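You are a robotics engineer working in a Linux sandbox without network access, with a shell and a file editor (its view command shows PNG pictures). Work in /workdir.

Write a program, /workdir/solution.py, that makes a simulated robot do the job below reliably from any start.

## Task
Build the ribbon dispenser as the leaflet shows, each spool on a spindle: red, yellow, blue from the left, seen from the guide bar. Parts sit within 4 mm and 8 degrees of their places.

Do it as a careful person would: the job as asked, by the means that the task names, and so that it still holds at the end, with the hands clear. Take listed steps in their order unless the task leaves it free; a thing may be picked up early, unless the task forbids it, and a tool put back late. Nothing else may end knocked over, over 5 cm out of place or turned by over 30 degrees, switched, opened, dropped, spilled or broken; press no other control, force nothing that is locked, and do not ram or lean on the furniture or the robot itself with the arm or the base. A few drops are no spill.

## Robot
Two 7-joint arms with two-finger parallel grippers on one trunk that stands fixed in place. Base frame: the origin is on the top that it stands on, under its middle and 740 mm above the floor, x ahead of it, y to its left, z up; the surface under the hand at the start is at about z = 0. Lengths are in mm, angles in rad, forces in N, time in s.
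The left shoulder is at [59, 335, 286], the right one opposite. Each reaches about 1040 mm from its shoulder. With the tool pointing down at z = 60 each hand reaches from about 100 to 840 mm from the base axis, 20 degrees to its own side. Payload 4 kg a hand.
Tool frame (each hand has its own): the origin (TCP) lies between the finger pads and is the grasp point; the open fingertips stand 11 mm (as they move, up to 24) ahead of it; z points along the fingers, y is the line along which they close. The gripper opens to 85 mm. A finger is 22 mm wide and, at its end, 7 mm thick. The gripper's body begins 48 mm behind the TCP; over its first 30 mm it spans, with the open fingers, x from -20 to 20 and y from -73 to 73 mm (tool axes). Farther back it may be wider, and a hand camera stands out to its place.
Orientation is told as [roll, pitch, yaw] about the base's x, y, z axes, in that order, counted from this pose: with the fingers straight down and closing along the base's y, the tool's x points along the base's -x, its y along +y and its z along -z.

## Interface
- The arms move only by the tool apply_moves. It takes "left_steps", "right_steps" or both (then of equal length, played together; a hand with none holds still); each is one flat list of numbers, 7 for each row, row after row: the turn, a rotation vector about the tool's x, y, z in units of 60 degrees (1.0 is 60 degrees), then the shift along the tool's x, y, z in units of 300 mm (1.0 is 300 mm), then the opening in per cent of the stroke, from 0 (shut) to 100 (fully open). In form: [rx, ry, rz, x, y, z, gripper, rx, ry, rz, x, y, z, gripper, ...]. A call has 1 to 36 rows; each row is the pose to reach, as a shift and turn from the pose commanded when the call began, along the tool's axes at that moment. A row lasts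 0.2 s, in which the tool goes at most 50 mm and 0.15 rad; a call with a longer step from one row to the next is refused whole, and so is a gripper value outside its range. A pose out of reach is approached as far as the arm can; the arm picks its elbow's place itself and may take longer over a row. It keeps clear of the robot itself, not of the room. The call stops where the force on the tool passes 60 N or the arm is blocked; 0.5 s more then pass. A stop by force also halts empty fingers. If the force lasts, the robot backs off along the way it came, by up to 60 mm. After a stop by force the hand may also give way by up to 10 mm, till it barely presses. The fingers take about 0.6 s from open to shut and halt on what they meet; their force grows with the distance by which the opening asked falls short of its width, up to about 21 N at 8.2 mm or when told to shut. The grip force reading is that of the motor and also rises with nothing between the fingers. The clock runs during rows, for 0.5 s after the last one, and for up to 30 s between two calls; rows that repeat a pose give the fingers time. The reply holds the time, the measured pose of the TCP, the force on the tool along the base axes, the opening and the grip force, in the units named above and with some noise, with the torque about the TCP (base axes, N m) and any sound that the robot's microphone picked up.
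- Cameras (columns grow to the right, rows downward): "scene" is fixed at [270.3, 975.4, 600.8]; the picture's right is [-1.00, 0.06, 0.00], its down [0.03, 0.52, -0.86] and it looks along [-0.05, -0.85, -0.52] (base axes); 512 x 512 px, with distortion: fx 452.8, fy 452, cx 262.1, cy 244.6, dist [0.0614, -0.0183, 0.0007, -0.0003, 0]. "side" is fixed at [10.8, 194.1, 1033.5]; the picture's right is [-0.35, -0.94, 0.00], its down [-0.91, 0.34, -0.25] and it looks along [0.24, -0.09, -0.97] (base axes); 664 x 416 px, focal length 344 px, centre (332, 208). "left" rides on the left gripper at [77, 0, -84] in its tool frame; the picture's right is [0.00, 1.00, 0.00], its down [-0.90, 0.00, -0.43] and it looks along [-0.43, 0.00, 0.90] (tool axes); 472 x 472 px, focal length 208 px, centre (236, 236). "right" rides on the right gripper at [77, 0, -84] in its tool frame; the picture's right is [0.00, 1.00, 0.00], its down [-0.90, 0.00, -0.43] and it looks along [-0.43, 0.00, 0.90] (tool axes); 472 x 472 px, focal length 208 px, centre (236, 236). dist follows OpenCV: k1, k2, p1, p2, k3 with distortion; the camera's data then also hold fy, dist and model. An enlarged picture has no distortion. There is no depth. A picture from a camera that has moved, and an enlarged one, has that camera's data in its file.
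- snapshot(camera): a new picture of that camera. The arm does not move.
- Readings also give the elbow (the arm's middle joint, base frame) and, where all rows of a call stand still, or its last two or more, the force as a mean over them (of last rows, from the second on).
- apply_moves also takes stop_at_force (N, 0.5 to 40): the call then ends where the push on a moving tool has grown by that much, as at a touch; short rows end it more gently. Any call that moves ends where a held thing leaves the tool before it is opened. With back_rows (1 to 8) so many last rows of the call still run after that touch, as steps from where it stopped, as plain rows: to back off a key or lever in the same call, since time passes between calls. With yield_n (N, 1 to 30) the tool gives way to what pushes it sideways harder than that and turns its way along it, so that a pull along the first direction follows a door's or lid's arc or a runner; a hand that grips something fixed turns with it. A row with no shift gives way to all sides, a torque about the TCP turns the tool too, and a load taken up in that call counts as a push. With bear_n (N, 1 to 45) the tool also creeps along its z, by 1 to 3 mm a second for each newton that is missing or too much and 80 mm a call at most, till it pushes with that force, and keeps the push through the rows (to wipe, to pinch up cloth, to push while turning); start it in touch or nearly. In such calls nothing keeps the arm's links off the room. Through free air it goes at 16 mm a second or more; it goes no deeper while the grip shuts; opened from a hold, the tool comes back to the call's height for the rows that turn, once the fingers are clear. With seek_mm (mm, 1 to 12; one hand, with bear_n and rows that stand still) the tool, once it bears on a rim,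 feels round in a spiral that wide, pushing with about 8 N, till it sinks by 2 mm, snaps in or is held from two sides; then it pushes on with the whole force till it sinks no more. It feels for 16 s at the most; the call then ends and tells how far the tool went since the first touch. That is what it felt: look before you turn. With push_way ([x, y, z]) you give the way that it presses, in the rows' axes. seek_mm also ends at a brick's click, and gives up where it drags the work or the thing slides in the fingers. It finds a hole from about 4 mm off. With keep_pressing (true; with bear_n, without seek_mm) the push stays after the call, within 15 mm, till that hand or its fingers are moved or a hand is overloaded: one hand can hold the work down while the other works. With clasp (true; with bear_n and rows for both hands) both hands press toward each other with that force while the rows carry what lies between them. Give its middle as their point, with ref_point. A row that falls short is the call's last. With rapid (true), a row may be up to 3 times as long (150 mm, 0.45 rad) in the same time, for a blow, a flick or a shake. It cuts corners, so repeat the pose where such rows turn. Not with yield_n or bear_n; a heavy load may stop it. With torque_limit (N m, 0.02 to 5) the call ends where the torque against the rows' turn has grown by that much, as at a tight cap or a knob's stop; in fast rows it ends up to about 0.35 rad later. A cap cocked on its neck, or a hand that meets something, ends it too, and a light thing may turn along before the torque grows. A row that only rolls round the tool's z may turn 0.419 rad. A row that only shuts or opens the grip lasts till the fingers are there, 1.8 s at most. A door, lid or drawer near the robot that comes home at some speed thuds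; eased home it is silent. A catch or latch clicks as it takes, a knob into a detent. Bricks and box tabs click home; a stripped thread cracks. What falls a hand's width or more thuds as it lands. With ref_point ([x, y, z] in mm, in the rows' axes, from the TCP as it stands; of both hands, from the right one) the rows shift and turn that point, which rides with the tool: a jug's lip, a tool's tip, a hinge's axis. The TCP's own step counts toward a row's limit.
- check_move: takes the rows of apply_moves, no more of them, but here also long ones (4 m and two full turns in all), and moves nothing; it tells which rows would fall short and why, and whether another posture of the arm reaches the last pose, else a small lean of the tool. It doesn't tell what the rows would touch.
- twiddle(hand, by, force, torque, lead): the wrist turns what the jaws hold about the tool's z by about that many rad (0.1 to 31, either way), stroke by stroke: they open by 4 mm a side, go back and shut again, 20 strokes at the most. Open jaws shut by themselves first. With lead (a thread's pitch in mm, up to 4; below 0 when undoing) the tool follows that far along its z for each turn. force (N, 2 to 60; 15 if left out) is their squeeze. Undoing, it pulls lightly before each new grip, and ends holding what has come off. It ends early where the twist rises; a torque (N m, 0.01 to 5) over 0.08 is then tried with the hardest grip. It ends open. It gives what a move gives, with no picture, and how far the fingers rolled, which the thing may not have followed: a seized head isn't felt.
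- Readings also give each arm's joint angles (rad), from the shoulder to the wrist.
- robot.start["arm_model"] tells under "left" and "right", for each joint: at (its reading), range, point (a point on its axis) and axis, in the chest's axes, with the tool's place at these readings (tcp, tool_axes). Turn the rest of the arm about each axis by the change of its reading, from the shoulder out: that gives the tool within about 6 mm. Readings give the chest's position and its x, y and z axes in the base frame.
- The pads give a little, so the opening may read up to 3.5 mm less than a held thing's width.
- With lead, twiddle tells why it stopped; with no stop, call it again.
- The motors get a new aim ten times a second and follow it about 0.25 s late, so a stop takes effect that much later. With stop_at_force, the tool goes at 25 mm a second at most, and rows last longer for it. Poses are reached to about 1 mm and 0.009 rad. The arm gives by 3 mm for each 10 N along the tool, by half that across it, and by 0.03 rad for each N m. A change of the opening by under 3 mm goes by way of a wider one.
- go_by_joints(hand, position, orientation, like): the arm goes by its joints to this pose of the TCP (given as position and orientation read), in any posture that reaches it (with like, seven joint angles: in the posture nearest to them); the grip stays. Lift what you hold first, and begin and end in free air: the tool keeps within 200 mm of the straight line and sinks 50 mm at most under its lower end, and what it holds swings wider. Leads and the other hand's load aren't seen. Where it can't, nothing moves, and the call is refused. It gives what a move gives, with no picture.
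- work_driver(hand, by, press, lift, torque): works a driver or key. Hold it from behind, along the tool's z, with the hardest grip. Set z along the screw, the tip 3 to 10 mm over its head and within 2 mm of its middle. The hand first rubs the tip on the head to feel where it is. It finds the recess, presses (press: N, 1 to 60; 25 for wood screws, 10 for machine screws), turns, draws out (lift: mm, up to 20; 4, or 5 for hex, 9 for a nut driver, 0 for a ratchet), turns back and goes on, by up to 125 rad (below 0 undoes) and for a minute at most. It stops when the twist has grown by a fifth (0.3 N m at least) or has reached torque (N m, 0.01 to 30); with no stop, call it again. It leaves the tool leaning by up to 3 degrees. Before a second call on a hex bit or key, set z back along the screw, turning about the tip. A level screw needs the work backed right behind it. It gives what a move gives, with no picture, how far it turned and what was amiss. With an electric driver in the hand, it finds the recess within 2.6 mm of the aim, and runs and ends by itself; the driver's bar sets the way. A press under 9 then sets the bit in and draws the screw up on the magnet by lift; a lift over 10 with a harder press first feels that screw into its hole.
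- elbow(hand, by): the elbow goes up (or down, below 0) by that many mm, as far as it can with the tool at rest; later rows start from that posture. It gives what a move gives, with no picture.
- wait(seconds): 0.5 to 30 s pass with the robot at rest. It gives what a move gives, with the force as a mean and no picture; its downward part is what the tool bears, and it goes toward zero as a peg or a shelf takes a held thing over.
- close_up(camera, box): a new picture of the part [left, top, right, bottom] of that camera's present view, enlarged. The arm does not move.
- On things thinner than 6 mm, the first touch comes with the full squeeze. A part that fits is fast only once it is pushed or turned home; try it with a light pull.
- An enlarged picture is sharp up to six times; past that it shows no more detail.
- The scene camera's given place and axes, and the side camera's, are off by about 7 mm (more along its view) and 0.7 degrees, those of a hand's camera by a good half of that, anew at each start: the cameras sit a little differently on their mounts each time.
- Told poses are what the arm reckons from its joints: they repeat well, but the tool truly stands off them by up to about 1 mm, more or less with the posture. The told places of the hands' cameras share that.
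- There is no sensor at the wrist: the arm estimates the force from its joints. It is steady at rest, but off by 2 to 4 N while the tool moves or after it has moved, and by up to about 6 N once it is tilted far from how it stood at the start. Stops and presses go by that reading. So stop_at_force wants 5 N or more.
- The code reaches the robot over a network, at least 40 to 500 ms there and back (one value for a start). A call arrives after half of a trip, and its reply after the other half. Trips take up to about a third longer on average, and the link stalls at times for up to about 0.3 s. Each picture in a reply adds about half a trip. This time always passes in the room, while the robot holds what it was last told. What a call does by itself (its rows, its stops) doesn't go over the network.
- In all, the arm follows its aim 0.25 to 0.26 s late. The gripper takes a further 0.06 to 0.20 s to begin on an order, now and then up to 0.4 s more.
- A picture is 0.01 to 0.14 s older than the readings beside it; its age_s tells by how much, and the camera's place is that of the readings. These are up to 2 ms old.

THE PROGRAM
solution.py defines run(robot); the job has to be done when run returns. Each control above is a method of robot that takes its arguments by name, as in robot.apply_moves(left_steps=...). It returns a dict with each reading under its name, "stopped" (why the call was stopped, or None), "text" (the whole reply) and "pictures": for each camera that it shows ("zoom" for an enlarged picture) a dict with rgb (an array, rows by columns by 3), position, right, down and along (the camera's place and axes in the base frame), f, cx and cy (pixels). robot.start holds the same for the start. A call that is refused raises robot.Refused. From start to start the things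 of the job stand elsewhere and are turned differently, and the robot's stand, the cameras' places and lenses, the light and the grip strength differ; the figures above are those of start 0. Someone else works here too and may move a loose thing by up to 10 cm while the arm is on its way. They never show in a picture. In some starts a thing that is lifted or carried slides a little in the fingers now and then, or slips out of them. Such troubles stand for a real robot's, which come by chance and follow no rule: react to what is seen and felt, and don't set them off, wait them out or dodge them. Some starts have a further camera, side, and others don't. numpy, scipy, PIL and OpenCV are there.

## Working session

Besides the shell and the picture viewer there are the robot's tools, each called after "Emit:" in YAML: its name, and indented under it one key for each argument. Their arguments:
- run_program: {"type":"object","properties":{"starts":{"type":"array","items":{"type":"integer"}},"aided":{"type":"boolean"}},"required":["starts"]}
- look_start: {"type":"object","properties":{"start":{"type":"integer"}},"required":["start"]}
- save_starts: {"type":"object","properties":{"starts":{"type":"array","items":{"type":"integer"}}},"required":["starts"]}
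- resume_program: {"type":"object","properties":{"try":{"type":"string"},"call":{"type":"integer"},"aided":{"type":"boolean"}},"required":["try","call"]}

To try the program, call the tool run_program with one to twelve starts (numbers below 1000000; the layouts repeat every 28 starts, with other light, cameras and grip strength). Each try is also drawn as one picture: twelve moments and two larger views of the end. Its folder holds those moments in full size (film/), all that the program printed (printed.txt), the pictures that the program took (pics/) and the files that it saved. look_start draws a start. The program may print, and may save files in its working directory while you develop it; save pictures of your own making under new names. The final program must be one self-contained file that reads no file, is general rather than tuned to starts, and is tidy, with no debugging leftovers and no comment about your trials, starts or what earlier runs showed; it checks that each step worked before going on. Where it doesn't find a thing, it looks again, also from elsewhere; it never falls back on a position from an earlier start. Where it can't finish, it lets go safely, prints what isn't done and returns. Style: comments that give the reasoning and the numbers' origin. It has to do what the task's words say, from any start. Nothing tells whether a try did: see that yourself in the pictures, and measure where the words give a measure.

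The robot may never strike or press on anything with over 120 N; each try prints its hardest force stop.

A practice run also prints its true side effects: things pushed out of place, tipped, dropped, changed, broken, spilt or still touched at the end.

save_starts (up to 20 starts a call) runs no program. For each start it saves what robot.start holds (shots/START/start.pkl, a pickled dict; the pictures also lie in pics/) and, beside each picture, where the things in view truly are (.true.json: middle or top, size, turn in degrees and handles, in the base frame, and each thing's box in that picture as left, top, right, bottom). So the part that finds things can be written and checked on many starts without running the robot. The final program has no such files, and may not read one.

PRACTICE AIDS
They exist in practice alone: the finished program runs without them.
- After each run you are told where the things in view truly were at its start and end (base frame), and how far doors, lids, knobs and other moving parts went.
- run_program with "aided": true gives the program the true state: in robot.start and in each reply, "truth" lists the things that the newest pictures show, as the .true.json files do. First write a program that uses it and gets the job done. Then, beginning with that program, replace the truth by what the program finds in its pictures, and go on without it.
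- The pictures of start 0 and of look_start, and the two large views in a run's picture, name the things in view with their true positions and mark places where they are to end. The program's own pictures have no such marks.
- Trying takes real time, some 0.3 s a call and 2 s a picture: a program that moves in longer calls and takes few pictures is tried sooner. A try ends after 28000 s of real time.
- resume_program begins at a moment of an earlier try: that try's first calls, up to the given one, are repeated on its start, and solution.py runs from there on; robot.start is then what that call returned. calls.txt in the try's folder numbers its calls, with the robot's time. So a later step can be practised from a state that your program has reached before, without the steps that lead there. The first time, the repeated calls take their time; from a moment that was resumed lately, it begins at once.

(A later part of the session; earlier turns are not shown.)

```bash
cd /workdir && sed -n 1750,2170p solution.py
```

```text
        self.travel(hand, posture)

    def choose_parks(self):
        """Each hand waits 650 mm up, over the other's wrist, and to its own side if no wall is there."""
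        for hand in self.hands:
            outward = np.sign(hand.arm.shoulder[1]) * hand.arm.signs[0]
            for degrees in (45, 25, 0, 70, -20, -40):
                hand.park = np.array([outward * degrees * DEG, -0.1, 0, 0.82, 0, 1.95, 0])
                sweep = np.array([np.r_[hand.park[:6], wrist] for wrist in np.linspace(-2.1, 2.1, 7)])
                if self.scene.room(hand, sweep, outline(STROKE), 20, np.zeros(7)) > 0:
                    break

    # ---- looking ----

    def look_round(self, hand, close=None):
        """Take whole views with the wrist turned all round. Returns enlarged ones of `close`."""
        if hand.load is None and hand.opening < STROKE:
            hand.grip(STROKE)
        enlarged, posture = [], hand.posture
        for wrist in WRIST_TURNS[::-1 if posture[6] > 0 else 1]:
            if abs(wrist - hand.posture[6]) > 0.2:
                self.swing(hand, np.r_[posture[:6], wrist])
            self.views.append(hand.look())
            if close is not None:
                enlarged.append(hand.look(close.bounds(15)))
        return enlarged

    def viewpoint(self, hand, point, height):
        """The posture nearest over the point in which the hand can look round, or None."""
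        offsets = np.mgrid[-400:401:40, -400:401:40].reshape(2, -1).T
        for offset in sorted(offsets, key=np.linalg.norm):
            away = point[:2] + offset - hand.arm.shoulder[:2]
            if NEAREST < np.linalg.norm(away) < FARTHEST:
                posture = hand.hanging_posture(np.linalg.norm(away), height, np.arctan2(away[1], away[0]))
                sweep = np.array([np.r_[posture[:6], wrist] for wrist in np.linspace(-2.1, 2.1, 9)])
                if hand.arm.within(posture) and self.scene.room(
                        hand, sweep, outline(STROKE, hand.load), 25, hand.other.park) > 10:
                    return np.r_[posture[:6], np.copysign(2.1, hand.posture[6])]
        return None

    def look_down_on(self, point, height=260, close=None, hands=None):
        """Look round over the point with the hand that gets nearest; a load is never parked."""
        options = []
        for hand in hands or ([self.holder()] if self.holder() else self.hands):
            posture = self.viewpoint(hand, point, max(height, self.scene.clutter + 65))
            if posture is not None:
                miss = np.linalg.norm((hand.arm.tools(posture[None])[0, :3, 3] - point)[:2])
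                options.append((miss + 40 * hand.parked(), hand, posture))
        for _, hand, posture in sorted(options, key=lambda option: option[0]):
            try:
                self.go(hand, posture)
                return self.look_round(hand, close)
            except Trouble:     # other places will do as well
                if hand.dropped():
                    raise
        return []

    def lookouts(self, near):
        """Yields at once, and then after each further look from a place ever farther from `near`."""
        for point in [None, *sorted(LOOKOUTS, key=lambda point: np.linalg.norm(point - near))]:
            if point is not None:
                self.look_down_on(point)
            if self.views:
                yield

    def add(self, name, shape, height=0, least_support=0.72):
        """Find one more thing of this shape that stands as it is laid out, upright."""
        for _ in self.lookouts(MIDDLE):
            for fit in find(shape, [shift(z=height)], self.views, self.scene.things):
                if fit.support > least_support:
                    self.scene.things.append(Thing(name, shape, fit.pose))
                    return self.scene.things[-1]
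        raise Hopeless(f"the {name} is nowhere to be seen")

    def survey(self):
        # Nothing is known yet, so the hands first only rise over the leaflet's height and turn.
        for hand in self.hands:
            self.step(hand, shift(z=max(0.0, 330 - hand.aim[2, 3])) @ hand.aim, "rising")
            self.look_round(hand)
        self.scene.fence_in(self.views, self.hands)
        self.choose_parks()
        # Till the cameras are calibrated their pictures disagree by some mm, so less support will do.
        leaflet = self.add("leaflet", LEAFLET, 0, 0.45)
        self.scene.clutter = CLUTTER_HEIGHT
        self.scene.fence_in(self.views, self.hands)
        self.base = self.add("base", BASE, 0, 0.55)
        for hand in self.hands:
            enlarged = self.look_down_on(self.base.middle, 220, self.base, [hand])
            whole = [view for view in self.views if view.hand is hand]
            hand.calibrate(whole, self.base, 14)
            hand.calibrate(whole + enlarged, self.base, 2)      # these need a close first guess
        for view in self.views:
            view.camera = view.tool @ view.hand.mount
        self.take_out(leaflet)
        fits = find(LEAFLET, [np.eye(4)], self.views, self.scene.things, [leaflet.pose])
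        leaflet.pose = max(fits, key=lambda fit: fit.support).pose if fits else leaflet.pose
        self.put_in(leaflet)
        for name, shape, count, height in STOCK:
            for _ in range(count):
                self.add(name, shape, height)
        # The spindles are too small to find from afar; each is seen from close before it is taken.
        for seat in REST_SEATS[SPINDLE_REST]:
            self.put_in(Thing("spindle", SPINDLE, self.named("spindle rest")[0].pose @ seat))
        self.scene.fence_in(self.views, self.hands)
        self.first_views = list(self.views)

    def bare(self, points):
        """Whether the survey saw the table at all these points: gift boxes stand about too."""
        seen = np.zeros(len(points), bool)
        for view in self.first_views:
            pixels, shown = view.open_at(points)
            columns, rows = pixels[shown].round().astype(int).T
            seen[shown] |= hue_names(view)[rows, columns] == "table"
        return seen.all()

    # ---- finding again what has fallen or was moved ----

    def rest_seats(self, thing):
        """The free seats on the rest that is made for this thing."""
        rest = SPINDLE_REST if thing.shape is SPINDLE else SPOOL_REST if thing.shape in ROUND else None
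        return [other.pose @ seat for other in self.scene.things if other.shape is rest
                for seat in REST_SEATS[rest] if all(
                    np.linalg.norm((other.pose @ seat)[:3, 3] - part.middle) > 20 for part in other.riders)]

    def hiding_places(self, thing):
        """Poses, off the bare table, in which the thing may well be found."""
        bores = [spool.pose for spool in self.scene.things
                 if spool.shape in SPOOLS.values() and not spool.riders]
        return self.rest_seats(thing) + bores * (thing.shape is SPINDLE) + [thing.pose]

    def fit_anyhow(self, shape, point, enlarged):
        """The best fit of a part that leans or lies on something near the point, in the last views."""
        whole, things = self.views[-len(WRIST_TURNS):], self.scene.things
        poses = leaning_poses(shape, point, whole, things)
        fits = [fit_edges(shape, pose, whole, ANYHOW, things) for pose in poses]
        fits = [fit_edges(shape, fit.pose, enlarged, ANYHOW, things, np.diag([2, 2, 4, 0, 0, 0])[:3])
                for fit in sorted(fits, key=lambda fit: -fit.support)[:8]]
        return max(fits, key=lambda fit: merit(fit) if self.has_room(shape, fit.pose) else 0)

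    def in_the_way(self, shape, pose):
        """The things that a part at this pose would be inside of. A spindle may be in its spool."""
        points = apply(pose, shape.filling)
        depths = {thing: thing.distance(points, 1) for thing in self.scene.things
                  if not (thing.shape in ROUND and carries(thing, Thing("part", shape, pose)))}
        return [thing for thing, depth in depths.items() if depth.min() < -3 or np.mean(depth < 0) > 0.25]

    def has_room(self, shape, pose):
        """Whether a part could be there. A larger part may have knocked a spindle away unnoticed."""
        return apply(pose, shape.corners)[:, 2].min() > -2.5 and all(
            thing.shape is SPINDLE and shape is not SPINDLE for thing in self.in_the_way(shape, pose))

    def verify(self, thing, pose):
        """Look at the pose from close, from three sides. If the thing is there, it is put there."""
        shape, others = thing.shape, self.scene.things
        if shape not in STANCES:        # base and rests look alike both ways round, but for their riders
            pose = pose @ turn(z=np.pi * (pose[:3, 0] @ thing.pose[:3, 0] < 0))
            others = others + [Thing(rider.name, rider.shape, pose @ inverse(thing.pose) @ rider.pose)
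                               for rider in thing.riders]
        enlarged = self.look_down_on(apply(pose, shape.middle), 220, Thing(thing.name, shape, pose))
        fit = fit_edges(shape, pose, enlarged, ON_TABLE, others, slide_twists(6, min(0.2, 6 / shape.radius)))
        if shape in STANCES and enlarged and fit.support < 0.85:
            free = self.fit_anyhow(shape, apply(pose, shape.middle), enlarged)
            if merit(free) > max(merit(fit) + 0.04, 0.6):
                fit = free._replace(pose=settled(shape, free.pose))
        if not convinces(shape, fit, 60) or (shape in STANCES and not self.has_room(shape, fit.pose)):
            return False
        for other in self.in_the_way(shape, fit.pose) if shape in STANCES else []:
            self.lose(other)
        thing.move_to(fit.pose)
        return True

    def locate(self, thing):
        """Look for the thing, first near its last place. Returns whether it was found."""
        tried, stances = [], STANCES.get(thing.shape, [np.eye(4)])
        for _ in self.lookouts(thing.middle):
            fits = find(thing.shape, stances, self.views, self.scene.things,
                        self.hiding_places(thing), self.scene.fence)
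            likely = distinct(thing.shape, [(fit, fit.pose) for fit in fits], 8, 4)
            for pose in [pose for _, pose in likely] + [thing.pose]:
                if not any(looks_alike(thing.shape, pose, before, 8) for before in tried):
                    tried.append(pose)
                    if self.verify(thing, pose):
                        return True
        return False

    def review(self, near):
        """What stood near this point and no longer shows there is missing too."""
        for thing in sorted(self.scene.things, key=lambda thing: -thing.shape.radius):
            if thing in self.scene.things and thing.shape not in (LEAFLET, SPINDLE) and (
                    np.linalg.norm((thing.middle - near)[:2]) < 250):
                fit = fit_edges(thing.shape, thing.pose, self.views, ON_TABLE, self.others(thing),
                                slide_twists(3, 3 / thing.shape.radius))
                if fit.count > 50 and fit.support < 0.55:
                    self.lose(thing)

    def look_again(self, near):
        self.views = []
        self.look_down_on(near)
        self.review(near)
        while self.missing:
            thing = max(self.missing, key=lambda thing: thing.shape.radius)
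            if not self.locate(thing) and thing.shape not in REST_SEATS:
                raise Hopeless(f"the {thing.name} is nowhere to be seen")
            self.missing.remove(thing)
            self.put_in(thing)

    # ---- measuring from close ----

    def measure(self, hand, thing, doubt=ON_TABLE, reach=5.0, view=None):
        """Fit the thing to a close picture. Returns whether it is there."""
        view = view or hand.look(thing.bounds(reach))
        fit = fit_closely(thing.shape, thing.pose, [view], doubt, self.others(thing),
                          slide_twists(reach, min(0.15, reach / thing.shape.radius)))
        if not convinces(thing.shape, fit, 25):
            return False
        thing.move_to(fit.pose)
        return True

    def sight(self, hand, thing, doubt=ON_TABLE):
        """Measure the thing, which must be about where the plan took it to be."""
        before = thing.pose
        if not self.measure(hand, thing, doubt):
            raise self.lose(thing)
        if apart(before, thing.pose)[0] > 6:
            raise Trouble(f"the {thing.name} has moved")

    def measure_load(self, hand, known):
        """Fit the load to a picture. It may have slid or turned between the pads, but not across them.

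        It counts as unmoved unless the picture speaks against that: a half hidden load would fit
        many poses. Returns whether it was recognised.
        """
        held = hand.held()[0]
        x, y, z = hand.pose[:3, :3].T
        pivot = apply(hand.pose, (0, 0, tip_ahead(hand.width) - 10))
        lever = held.pose[:3, 3] - pivot
        along_x, along_y, along_z = (np.r_[axis, 0, 0, 0] for axis in (x, y, z))
        about_x, about_y, about_z = (np.r_[np.cross(axis, lever), axis] for axis in (x, y, z))
        doubt = np.array([3 * along_x, 0.7 * along_y, 3 * along_z,
                          0.01 * about_x, 0.08 * about_y, 0.01 * about_z])

        def best_of(poses, reach):
            views, things = [hand.look(held.bounds(reach), at_load=True)], self.scene.things
            search = [5 * along_x, 5 * along_z, 0.14 * about_y, along_y]
            # One picture tells worst how deep the load is in the hand, so one fit keeps that as it is.
            plays = [0.05] if known else [np.c_[[0.3, 0.3, 0.01, 0.3, 0.3, 0.3]], 0.3]
            fits = [fit_edges(held.shape, held.pose, views, doubt * play, things) for play in plays]
            unmoved = max(fits, key=merit)
            fits = [fit_edges(held.shape, pose, views, doubt, things, search) for pose in poses]
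            moved = fit_closely(held.shape, max(fits, key=merit).pose, views, doubt, things, None)
            return unmoved if merit(unmoved) > merit(moved) - 0.07 else moved

        fit = best_of([held.pose], 5)
        if fit.support < 0.78:      # it has slid far: downward, and swinging about the pads
            swung = [shift(*pivot) @ turn(*angle * y) @ shift(*-pivot) @ held.pose
                     for angle in (0, 0.25, -0.25, 0.5, -0.5)]
            fit = best_of([shift(z=-sunk) @ pose for pose in swung for sunk in (0, 8, 16, 24)], 25)
        if merit(fit) < 0.62:
            return False
        hand.load.move_to(inverse(hand.pose) @ fit.pose)
        return True

    def stick_out(self, hand, spool):
        """How far along the spool's axis its spindle is off the middle, as seen from one end."""
        pose = shift(z=-BORE_PLAY) @ spool.pose
        x, y, z = pose[:3, :3].T
        doubt = np.array([np.r_[2 * x, 0, 0, 0], np.r_[0.3 * y, 0, 0, 0], np.r_[0.3 * z, 0, 0, 0],
                          *(np.r_[0, 0, 0, 0.005 * axis] for axis in (x, y, z))])
        end = np.sign((inverse(pose) @ hand.pose @ hand.mount)[0, 3])
        view = hand.look(Thing("spindle", SPINDLE, pose @ shift(14 * end)).bounds(10), at_load=True)
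        others = [thing for thing in self.scene.things if thing.shape is not SPINDLE] + [spool]
        # Which of its edges are hidden in the bore depends on the answer, so it takes many guesses.
        fits = [fit_edges(SPINDLE, pose @ shift(guess * end), [view], doubt, others, doubt[:1])
                for guess in range(-3, 22, 3)]
        fit = max(fits, key=merit)
        if fit.support < 0.72 or fit.count < 25:
            return -9 * end     # sunk in at this end, it may stick out at the hidden one
        return (inverse(spool.pose) @ fit.pose)[0, 3]


# ----------------------------------------------------------------------------------------------
# Taking, carrying and letting go.
# ----------------------------------------------------------------------------------------------

BASE_DOUBT = (3, 3, 1, 0.004, 0.004, 0.03)          # its height is as unsure as the camera's place
SEAT_DOUBT = (1.5, 1.5, 1.5, 0.03, 0.03, 0.03)      # the play of a part in its seat
TOUCH, BUMP = 8.0, 12.0     # force stops (N), clear of the 2 to 4 N that the reading is off in motion
MOST_SETBACKS = 3           # after so many a load is set down, to be taken anew
CENTRED = 1.6               # a spindle this far off its spool's middle still fits between the cheeks


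def spindle_offset(spool):
    return (inverse(spool.pose) @ spool.riders[0].pose)[0, 3]


def is_centred(spool):
    return bool(spool.riders) and abs(spindle_offset(spool)) < CENTRED


class Handler(Workplace):
    def descend(self, hand, path, target, look, **options):
        """Come in along the path to its last corner before target(), with a look at each corner."""
        for corner in path[::-1]:
            goal = shift(*corner) @ target()
            self.step(hand, goal, "coming down", step=20, rest=2, stop_at_force=BUMP, **options)
            hand.way_out.append(goal)
            look()

    def leave(self, hand, path):
        hand.way_out = [shift(*corner) @ hand.aim for corner in path[::-1]]
        self.withdraw(hand)

    def check_spindle(self, hand, spool, seen):
        """Measure the spindle in the spool; `seen` is the spool with its pose in the base frame."""
        was_centred = is_centred(spool)
        spool.riders[0].pose = spool.pose @ shift(self.stick_out(hand, seen))
        if was_centred and not is_centred(spool):
            raise Trouble(f"the spindle has shifted in the {spool.name}")

    def come_to(self, plan):
        """Stop with the fingers just short of the part. Returns the tool's pose for the grasp."""
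        _, hand, part, grasp, way = plan
        tool = inverse(part.pose) @ way.at
        self.go(hand, way.empty_posture)
        self.descend(hand, way.empty, lambda: part.pose @ tool, lambda: self.sight(hand, part),
                     opening=grasp.opening)
        return part.pose @ tool

    def take(self, plan):
        _, hand, part, grasp, way = plan
        hand.failures[grasp] += 0.5         # unless this gets to its end
        at = self.come_to(plan)
        if grasp.plain and part.riders:
            self.check_spindle(hand, part, part)
        self.step(hand, at, f"reaching round the {part.name}", stop_at_force=BUMP)
        hand.grip(0)
        if abs(hand.width - grasp.width) > 4:       # the pads give by up to 3.5 mm
            hand.grip(grasp.opening)
            raise self.lose(part)
        hand.failures[grasp] -= 0.5
        if abs(part.pose[2, 0]) > 0.5:      # no spindle stays in a bore that is steeper than 30 degrees
            for spindle in part.riders:
                self.lose(spindle)
        self.take_out(part)
        part.pose = at @ inverse(grasp.tool)        # the same place, in the frame that the grasp means
        part.move_to(inverse(hand.pose) @ part.pose)
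        hand.load, hand.grasp, hand.setbacks = part, grasp, 0
        self.leave(hand, way.loaded)

    def shove(self, plan, dragging):
        """Push or drag a part that no hold can get at. Where it comes to rest has to be seen."""
        _, hand, part, _, way = plan
        push, *retreat = way.loaded
        self.go(hand, way.empty_posture)
        self.descend(hand, [np.zeros(3), *way.empty], lambda: way.at, lambda: None, opening=0)
        if dragging:        # the pads hold on it better than it does on the table
            shares = np.linspace(-0.2, 1, 24).clip(0)       # the first rows stand still, to find the touch
            hand.bear([shift(*share * push) @ way.at for share in shares], TOUCH)
        else:
            hand.move(shift(*push) @ way.at, step=5, stop_at_force=BUMP)
        part.move_to(shift(*(hand.pose - way.at)[:2, 3]) @ part.pose)
        self.lose(part)
        self.leave(hand, [corner - push for corner in retreat])

    def centre_spindle(self, plan):
        """Pinch the spindle's ends: it slides in its bore sooner than the spool on what it lies on."""
        _, hand, spool, grasp, _ = plan
        spindle, at = spool.riders[0], self.come_to(plan)
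        above = hand.aim
        self.step(hand, at, f"reaching round the {spool.name}", stop_at_force=BUMP)
        hand.grip(grasp.width - 8)
        felt = hand.width > grasp.width - 5
        hand.grip(grasp.opening)
        self.step(hand, above, "drawing back")
        self.sight(hand, spool)
        spindle.pose = spool.pose @ shift((inverse(spool.pose) @ at)[0, 3])
        if not felt:
            raise self.lose(spindle)
        self.withdraw(hand)

    def sight_both(self, hand, anchor):
        """Load and anchor from one place: the camera's errors then cancel between them."""
        before, again = hand.load.pose, len(hand.way_out) > 1
        hidden = again and hand.load.shape is SPINDLE       # its tip, by then, is behind the spool
        if not (hidden or self.measure_load(hand, known=again)):
            hand.setbacks += MOST_SETBACKS
            raise Trouble(f"the {hand.load.name} does not sit in the fingers as it should")
        moved, turned = apart(before, hand.load.pose)
        if moved > 3 or turned > 3 * DEG:
            raise Trouble(f"the {hand.load.name} has slid in the fingers")
        if anchor is not None:
            self.sight(hand, anchor, BASE_DOUBT)

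    def bring(self, hand, anchor, way):
        """Carry the load to just before the way's end. Returns that end in the anchor's frame."""
        seat = inverse(anchor.pose) @ way.at @ hand.load.pose
        self.go(hand, way.loaded_posture)
        self.descend(hand, way.loaded, lambda: anchor.pose @ seat @ inverse(hand.load.pose),
                     lambda: self.sight_both(hand, anchor))
        return seat

    def let_go(self, hand, way):
        part = hand.give_up_load()
        self.put_in(part)
        hand.grip(hand.grasp.release)
        self.leave(hand, way.empty)

    def spots(self, part, stance):
        """Poses of the part in this stance on the bare table, 25 mm from other things."""
        x, y, _ = np.abs(apply(stance, part.shape.corners)).max(0) + 25
        ground = np.mgrid[-x:x:9j, -y:y:9j, 0:1].reshape(3, -1).T
        places = np.mgrid[-140:211:70, -420:421:70].reshape(2, -1).T
        for place, yaw in itertools.product(sorted(places, key=np.linalg.norm), np.arange(8) * np.pi / 4):
            pose = on_table(*MIDDLE[:2] + place, yaw)
            points = apply(pose, ground)
            free = all(thing.distance(points + 5 * UP).min() > 0 for thing in self.others(part))
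            if free and self.bare(points):
                yield pose @ stance

    def set_down(self, hand, way, seen):
        """Leave the load at the way's end. It may hang lower than is known, so touch has the last word."""
```

```bash
cd /workdir && sed -n 2170,2581p solution.py
```

```text
        """Leave the load at the way's end. It may hang lower than is known, so touch has the last word."""
        spot, part = way.at @ hand.load.pose, hand.load
        self.go(hand, way.loaded_posture)
        hand.way_out = [hand.aim]
        if seen:
            self.sight_both(hand, None)
        goal = spot @ inverse(part.pose)
        self.step(hand, shift(*way.loaded[-1]) @ goal, "lining up")
        for corner in [*way.loaded[-2::-1], -(0.7 if seen else 40) * UP]:
            if hand.move(shift(*corner) @ goal, step=10, stop_at_force=TOUCH):
                break
        if hand.dropped():
            raise Trouble(f"the {part.name} has left the fingers")
        self.let_go(hand, way)
        if not (seen and self.measure(hand, part)):
            raise self.lose(part)

    def dump(self, hand):
        """Let a load that hangs nobody knows how sink onto open ground from the upright hand."""
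        part, grasp = hand.load, hand.grasp
        part.move_to(inverse(grasp.tool))
        body = np.vstack([apply(part.pose, part.shape.corners), hand_shape(round(grasp.release)).corners])
        for spot in self.spots(part, shift(z=body[:, 2].max()) @ TOOL_DOWN @ part.pose):
            if way := way_to(self.scene, hand, part, spot, grasp, PUT):
                return self.set_down(hand, way, seen=False)
        raise Hopeless(f"there is no place to set the {part.name} down")

    def miss(self, hand, anchor, seat):
        """By how much the load is off its seat, along the anchor's axes."""
        return (inverse(anchor.pose) @ hand.pose @ hand.load.pose)[:3, 3] - seat[:3, 3]

    def lower(self, hand, seat):
        """Lower the load into its seat in the base, from where it is still free of the rim.

        The clearances are a few tenths of a mm, so where it lands on the rim the hand feels round.
        """
        goal = self.base.pose @ seat @ inverse(hand.load.pose)
        self.step(hand, shift(z=hand.aim[2, 3] - goal[2, 3]) @ goal, "lining up", rest=1)
        hand.move(shift(z=-0.7) @ goal, step=5, stop_at_force=TOUCH)        # poses are reached to about 1 mm
        if not hand.dropped() and self.miss(hand, self.base, seat)[2] > 2.5:
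            self.measure_load(hand, known=True)     # it may be down already, having slid on the way
        if not hand.dropped() and self.miss(hand, self.base, seat)[2] > 2.5:
            hand.bear([hand.aim] * 2, 10, seek_mm=3)
            hand.way_out.append(shift(z=hand.way_out[-1][2, 3] - hand.aim[2, 3]) @ hand.aim)
        if hand.dropped() or self.miss(hand, self.base, seat)[2] > 2.5:
            raise Trouble(f"the {hand.load.name} does not go into its place")

    def thread(self, hand, spool, seat, way):
        """Put the spindle so far into the spool that its weight is in the bore, and let go.

        The spool slides on its rails at a touch, so the spindle goes in by short stages, with a
        look at the spool after each: a spindle that is too high lifts it, one too low pushes it.
        """
        start, height, seen = spool.pose, 0.0, True
        out = start[:3, 0] * np.sign(start[:3, 0] @ way.loaded[0])
        mouth = apply(inverse(start), spool.middle + 15 * out)
        home = start @ frame(seat[:3, :3]) @ inverse(hand.load.pose)

        def pushed():
            return (start[:3, 3] - spool.pose[:3, 3]) @ out

        def to_go():
            return (hand.held()[0].pose[:3, 3] - spool.pose[:3, 3]) @ out

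        self.step(hand, shift(*40 * out) @ home, "lining up", rest=1)
        while seen and to_go() > 14 and pushed() < 8:
            before = pushed()
            goal = shift(*(max(to_go() - 9.5, 12) - before) * out + height * UP) @ home
            self.step(hand, goal, "threading", step=3, stop_at_force=TOUCH, rest=2)
            seen = self.measure(hand, spool, BASE_DOUBT, 10)
            rise = apply(spool.pose, mouth)[2] - apply(start, mouth)[2]
            if rise > 0.7:      # less may be the error of measuring
                height -= rise - 0.3
            elif pushed() - before > 2:
                height += 0.3
        if to_go() > 18:
            raise Trouble(f"the spindle does not go into the {spool.name}") if seen else self.lose(spool)
        # From this deep, drawing the spindle back might carry the spool off.
        spool.riders = [hand.give_up_load()]
        self.put_in(spool.riders[0])
        hand.grip(hand.grasp.release)
        self.step(hand, shift(*(END_HOLD + 3) * out) @ hand.aim, "drawing back", step=10)
        if not seen:
            raise self.lose(spool)
        self.push_home(hand, spool, frame(seat[:3, :3]) @ hand.grasp.tool)

    def push_home(self, hand, spool, tool):
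        """Push the loose spindle to the middle with shut fingers; `tool` would hold it there."""
        side = np.sign(tool[0, 3])
        hand.grip(0)
        for _ in range(3):
            # Aim a little short: a second push mends too little, but none mends too much.
            goal = spool.pose @ shift((END_HOLD + 0.7) * side) @ tool
            self.step(hand, goal, "pushing the spindle home", step=3, stop_at_force=TOUCH, rest=2)
            if not self.measure(hand, spool, BASE_DOUBT, 6):
                raise self.lose(spool)
            self.check_spindle(hand, spool, spool)
            if spindle_offset(spool) * side < 1:
                break
        self.withdraw(hand)


# ----------------------------------------------------------------------------------------------
# The job, in the leaflet's order: four cheeks, the red, yellow and blue spool, the guide bar.
# What to do next follows from where the things are, so after a mishap it simply goes on.
# ----------------------------------------------------------------------------------------------

CHEEK_SEATS = [shift(x, 0, SLOT_FLOOR) for x in SLOT_X]
SEATS = {**{SPOOLS[colour]: shift(x, AXLE_Y, AXLE_Z - BORE_PLAY) for colour, x in BAY_X.items()},
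         BAR: shift(0, BAR_Y, BAR_Z)}
# The bar is let go 6 mm deep in the notches, tipped forward: so the hind finger clears the spool.
BAR_RELEASE = shift(0, BAR_Y, 50) @ turn(x=10 * DEG) @ shift(z=9.9)
MOST_OFF, MOST_TILT = 3.0, 6 * DEG      # the task's 4 mm and 8 degrees, less the error of measuring
DETOUR, UNREACHABLE = 10.0, 100.0       # costs of a part that has to be set down on the way, or can't go
MOST_ACTIONS = 70                       # 23 do the job if nothing goes wrong

Goal = collections.namedtuple("Goal", "anchor seats how")


def sits_at(part, pose):
    """Whether the part is within the tolerances of this pose, or of one that is the same to it."""
    off = np.linalg.norm(part.middle - apply(pose, part.shape.middle))
    if part.shape in ROUND:
        tilt = np.arcsin(min(1.0, np.linalg.norm(np.cross(part.pose[:3, 0], pose[:3, 0]))))
    else:
        tilt = min(apart(part.pose, same)[1] for same in same_poses(part.shape, pose))
    return off < MOST_OFF and tilt < MOST_TILT


class Builder(Handler):
    def __init__(self, robot):
        super().__init__(robot)
        self.free_slots = list(CHEEK_SEATS)
        self.troubles = 0           # in a row
        self.upper_parts = []       # the spools and the bar, in the order in which they go in

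    def unplaced(self):
        return [part for part in self.upper_parts
                if part not in self.scene.things or not sits_at(part, self.base.pose @ SEATS[part.shape])]

    def take_stock(self):
        """A cheek in its slot counts as a part of the base from then on."""
        for cheek, seat in itertools.product(self.named("cheek"), self.free_slots):
            if sits_at(cheek, self.base.pose @ seat):
                self.take_out(cheek)
                self.base.shape = self.base.shape.joined([(CHEEK, seat)])
                self.free_slots = [free for free in self.free_slots if free is not seat]
        self.sort_riders()

    def goal(self, shape):
        if shape is CHEEK:
            return Goal(self.base, self.free_slots, PUT)
        if shape is SPINDLE:
            return Goal(self.unplaced()[0], [np.eye(4)], THREAD)
        return Goal(self.base, [BAR_RELEASE if shape is BAR else SEATS[shape]], PUT)

    def hiding_places(self, thing):
        seats = [SEATS[thing.shape]] if thing.shape in SEATS else self.free_slots * (thing.shape is CHEEK)
        return super().hiding_places(thing) + [self.base.pose @ seat for seat in seats]

    def needs_spindle(self, part):
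        return part.shape in SPOOLS.values() and not is_centred(part)

    def due(self):
        """The shape of the part that goes in next."""
        if self.free_slots:
            return CHEEK
        part = self.unplaced()[0]
        return SPINDLE if part.shape in SPOOLS.values() and not part.riders else part.shape

    def ready(self, part):
        return part.shape is self.due() and not self.needs_spindle(part)

    def loose_parts(self):
        unplaced = self.unplaced()
        fixed = [thing for part in self.upper_parts
                 for thing in (part.riders if part in unplaced else part.family())]
        return [thing for thing in self.others(*fixed) if thing.shape in STANCES]

    # ---- planning ----

    def direct_plans(self, parts, goal):
        """(cost, plan, seat) for the parts, shared out over the seats at the least cost in all."""
        targets = [goal.anchor.pose @ seat for seat in goal.seats]
        plans = [best_plans(self.scene, self.hands, part, targets, goal.how) for part in parts]
        costs = np.array([[DETOUR if plan is None else plan.cost for plan in row] for row in plans])
        pairs = sorted(zip(*linear_sum_assignment(costs)), key=lambda pair: costs[pair])
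        return [(costs[row, column], plans[row][column], goal.seats[column]) for row, column in pairs]

    def spindle_plan(self, spool, pose):
        """A plan to bring a spindle into the spool at this pose, or to centre the one in it; or None."""
        if not spool.riders:
            return next(holds(self.scene, self.hands, Thing("spindle", SPINDLE, pose), pose, THREAD), None)
        offset = spindle_offset(spool)
        pose = pose @ shift(offset - np.clip(offset, -15, 15))      # the jaws span no more: it takes two goes
        ways = [(hand, best_way(self.scene, hand, spool, pose, CENTRING, TAKE)) for hand in self.hands]
        plans = [Plan(way.cost, hand, spool, CENTRING, way) for hand, way in ways if way]
        return min(plans, key=lambda plan: plan.cost, default=None)

    def onward(self, part, level):
        """Hands and grasps that can bring the part on from this stance: to a better one, or to its place."""
        if level:
            better = [grasp for grasp in GRASPS[part.shape] if grasp.level < level]
            return [(hand, grasp) for grasp in better for hand in self.hands]
        anchor, seats, how = self.goal(part.shape)
        return [(plan.hand, plan.grasp) for seat in seats for plan in itertools.islice(
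            holds(self.scene, self.hands, part, anchor.pose @ seat, how), 12)]

    def way_to_spot(self, hand, part, grasp, anywhere=False):
        """The way to leave the part where it can be taken up for its next step, or None."""
        onward = None if anywhere or grasp.level is None else self.onward(part, grasp.level)
        if grasp.level is None or onward == []:
            return None
        spots = itertools.islice(self.spots(part, STANCES[part.shape][grasp.level]), 150)
        for spot in itertools.chain([] if grasp.level else self.rest_seats(part), spots):
            way = best_way(self.scene, hand, part, spot, grasp, PUT)
            if way is not None and (anywhere or (
                    any(best_way(self.scene, taker, part, spot, hold, TAKE) for taker, hold in onward)
                    and (grasp.level or not self.needs_spindle(part) or self.spindle_plan(part, spot)))):
                return way
        return None

    def choose_front(self):
        """Both long sides of the base are alike, so the front is the one that suits the hands best."""
        def cost_of(parts):
            total = 0.0
            for cost, plan, seat in self.direct_plans(parts, self.goal(parts[0].shape)):
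                possible = plan or any(holds(self.scene, self.hands, parts[0], self.base.pose @ seat, PUT))
                total += cost if possible else UNREACHABLE
            return total

        def cost_of_all(pose):
            things, self.base.pose = self.scene.things, pose
            total = cost_of(self.named("cheek"))
            self.scene.things = self.others(*self.named("cheek"))
            self.base.shape = BASE.joined([(CHEEK, seat) for seat in CHEEK_SEATS])
            total += sum(cost_of([part]) for part in self.upper_parts)
            self.scene.things, self.base.shape = things, BASE
            return total

        self.base.pose = min([self.base.pose @ turn(z=flip) for flip in FLIPS], key=cost_of_all)

    # ---- the actions ----

    def fetch(self):
        """Take the part that is due, so that it can go straight to its place if that is possible.

        Before it comes what has fallen onto the base, or a spool that is awkward to get a spindle into.
        """
        loose = self.loose_parts()
        parts = [part for part in loose if carries(self.base, part)
                 or self.base.distance(apply(part.pose, part.shape.filling), 3).min() < 3]
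        if not (parts or self.free_slots) and self.needs_spindle(spool := self.unplaced()[0]):
            plan = self.spindle_plan(spool, spool.pose)
            if plan is not None and spool.riders:
                return self.centre_spindle(plan)
            parts = [spool] * (plan is None)
        parts = parts or [part for part in loose if part.shape is self.due()]
        if ready := [part for part in parts if self.ready(part)]:
            _, plan, seat = self.direct_plans(ready, self.goal(ready[0].shape))[0]
            if plan is not None:
                self.free_slots.sort(key=lambda free: free is not seat)
                return self.take(plan)
        for anywhere, part in itertools.product((False, True), parts):
            for plan in itertools.islice(holds(self.scene, self.hands, part, part.pose, TAKE), 4):
                if self.way_to_spot(plan.hand, part, plan.grasp, anywhere):
                    return self.take(plan)
        for part in parts:
            if found := shove_plan(self.scene, self.hands, part, self.troubles):
                return self.shove(*found)
        if self.troubles < 3:       # it may not quite lie as it seemed to
            raise self.lose(parts[0])
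        raise Hopeless(f"no hand can bring the {parts[0].name} to its place")

    def put_aside(self, hand, anywhere=False):
        """Set the load down, to be taken anew."""
        hand.setbacks += 1
        if hand.setbacks <= 2 * MOST_SETBACKS and self.measure_load(hand, known=False):
            for anywhere in sorted({anywhere, True}):
                if way := self.way_to_spot(hand, hand.load, hand.grasp.as_held(hand.load), anywhere):
                    return self.set_down(hand, way, seen=True)
        return self.dump(hand)

    def deliver(self, hand):
        """Bring the load to its place; if that can't be done as it is held, set it down."""
        part, grasp = hand.load, hand.grasp.as_held(hand.load)
        anchor, seats, how = self.goal(part.shape)
        ways = (best_way(self.scene, hand, part, anchor.pose @ seat, grasp, how) for seat in seats)
        hopeful = grasp.plain and self.ready(part) and hand.setbacks < MOST_SETBACKS
        way = next(filter(None, ways), None) if hopeful else None
        if way is None:
            hand.failures[hand.grasp] += hand.setbacks / MOST_SETBACKS
            return self.put_aside(hand)
        hand.setbacks += 1      # unless this gets to its end
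        seat = self.bring(hand, anchor, way)
        if how == THREAD:
            return self.thread(hand, anchor, seat, way)
        if part.riders:
            # The spindle has 0.9 mm of play between the cheeks' ribs, the spool 2 mm between the cheeks.
            self.check_spindle(hand, part, hand.held()[0])
            seat = seat @ shift(-np.clip(spindle_offset(part), -1.2, 1.2))
        self.lower(hand, seat)
        self.let_go(hand, way)
        self.confirm(hand, part, seat if part.shape is CHEEK else SEATS[part.shape])

    def confirm(self, hand, part, seat):
        """Look whether the part that was let go shows in its seat."""
        hand.move(hand.aim, rest=1)
        poses = same_poses(part.shape, self.base.pose @ seat)
        part.move_to(min(poses, key=lambda pose: apart(pose, part.pose)[1]))
        self.base.riders.append(part)
        view = hand.look(np.vstack([part.bounds(8), self.base.bounds()]))
        self.measure(hand, self.base, BASE_DOUBT, view=view)
        fit = fit_edges(part.shape, part.pose, [view], (0.5, 0.5, 0.2, 0.01, 0.01, 0.01), self.others(part))
        if fit.support < 0.75:
            raise self.lose(part)
        hand.failures.clear()
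        hand.other.failures.clear()

    def inspect(self):
        """Measure every part from three sides, with the hand clear of the dispenser."""
        views = self.look_down_on(self.base.middle, 220, self.base)
        fit = fit_edges(self.base.shape, self.base.pose, views, BASE_DOUBT, self.others(self.base),
                        slide_twists(5, 0.04))
        if fit.support < GOOD_SUPPORT:
            raise self.lose(self.base)
        self.base.move_to(fit.pose)
        cheeks = [Thing("cheek", CHEEK, self.base.pose @ seat) for seat in CHEEK_SEATS]
        parts = [Thing("base", BASE, self.base.pose), *cheeks, *self.upper_parts]
        for part in parts[1:]:
            pose = part.pose
            others = [other for other in parts if other is not part]
            # Its seat is the likeliest; but it may stand higher, or with an end up on a cheek (14 mm).
            seated = fit_edges(part.shape, pose, views, SEAT_DOUBT, others)
            guesses = [shift(z=up) @ pose @ turn(y=rise / 84) for up, rise in ((5, 0), (7, 7), (7, -7))]
            search = np.diag([2, 2, 3, 0, 0, 0])[:3]
            raised = [fit_edges(part.shape, guess, views, SEAT_DOUBT, others, search) for guess in guesses]
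            fit = max([seated, *raised], key=lambda fit: fit.support + 0.03 * (fit is seated))
            part.move_to(fit.pose)
            if part in cheeks and not (fit.support > GOOD_SUPPORT and sits_at(part, pose)):
                raise Hopeless("a cheek does not sit right in its slot")
            if fit.support < GOOD_SUPPORT:
                raise self.lose(part)

    def recover(self):
        for hand in self.hands:
            if hand.dropped():
                self.missing.append(hand.give_up_load())
                hand.grip(hand.grasp.release)
            self.withdraw(hand)

    def act(self):
        """Do what comes next. Returns whether the dispenser is finished."""
        self.recover()
        if self.missing:
            self.look_again(self.missing[0].middle)
        elif self.troubles > 1:     # something may stand where it is not known to
            self.look_again(min(self.hands, key=Hand.parked).pose[:3, 3])
        self.take_stock()
        if self.holder():
            self.deliver(self.holder())
        elif self.free_slots or self.unplaced():
            self.fetch()
        else:
            self.inspect()
            return not self.unplaced()
        return False

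    def build(self):
        self.survey()
        self.upper_parts = [self.named(name)[0] for name in [*(f"{colour} spool" for colour in BAY_X), "bar"]]
        self.choose_front()
        for _ in range(MOST_ACTIONS):
            try:
                if self.act():
                    return
                self.troubles = 0
            except Trouble as trouble:
                self.troubles += 1
                print(f"Trouble: {trouble}.")
        raise Hopeless("too much went wrong")

    def wind_up(self):
        """Get the hands out from between the things, and leave a load on something firm."""
            self.recover()
            if hand := self.holder():
                self.put_aside(hand, anywhere=True)
        if hand := self.holder():
            above = hand.aim
            hand.move(shift(z=-above[2, 3]) @ above, stop_at_force=TOUCH)
            hand.give_up_load()
            hand.grip(hand.grasp.release)
            hand.move(above)

    def not_done(self):
        if not self.upper_parts:
            return "nothing is built"
        names = [f"{len(self.free_slots)} of the cheeks"] * bool(self.free_slots)
        names += [f"the {part.name}" for part in self.unplaced()]
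        return "not in place: " + (", ".join(names) or "nothing that was seen")


def run(robot):
    builder = Builder(robot)
    try:
        builder.build()
        print("The dispenser is built.")
    except Exception as trouble:        # whatever ends the job, nothing may be left in the hands
        builder.wind_up()
        print(f"Not finished, as {trouble}; {builder.not_done()}.")
```

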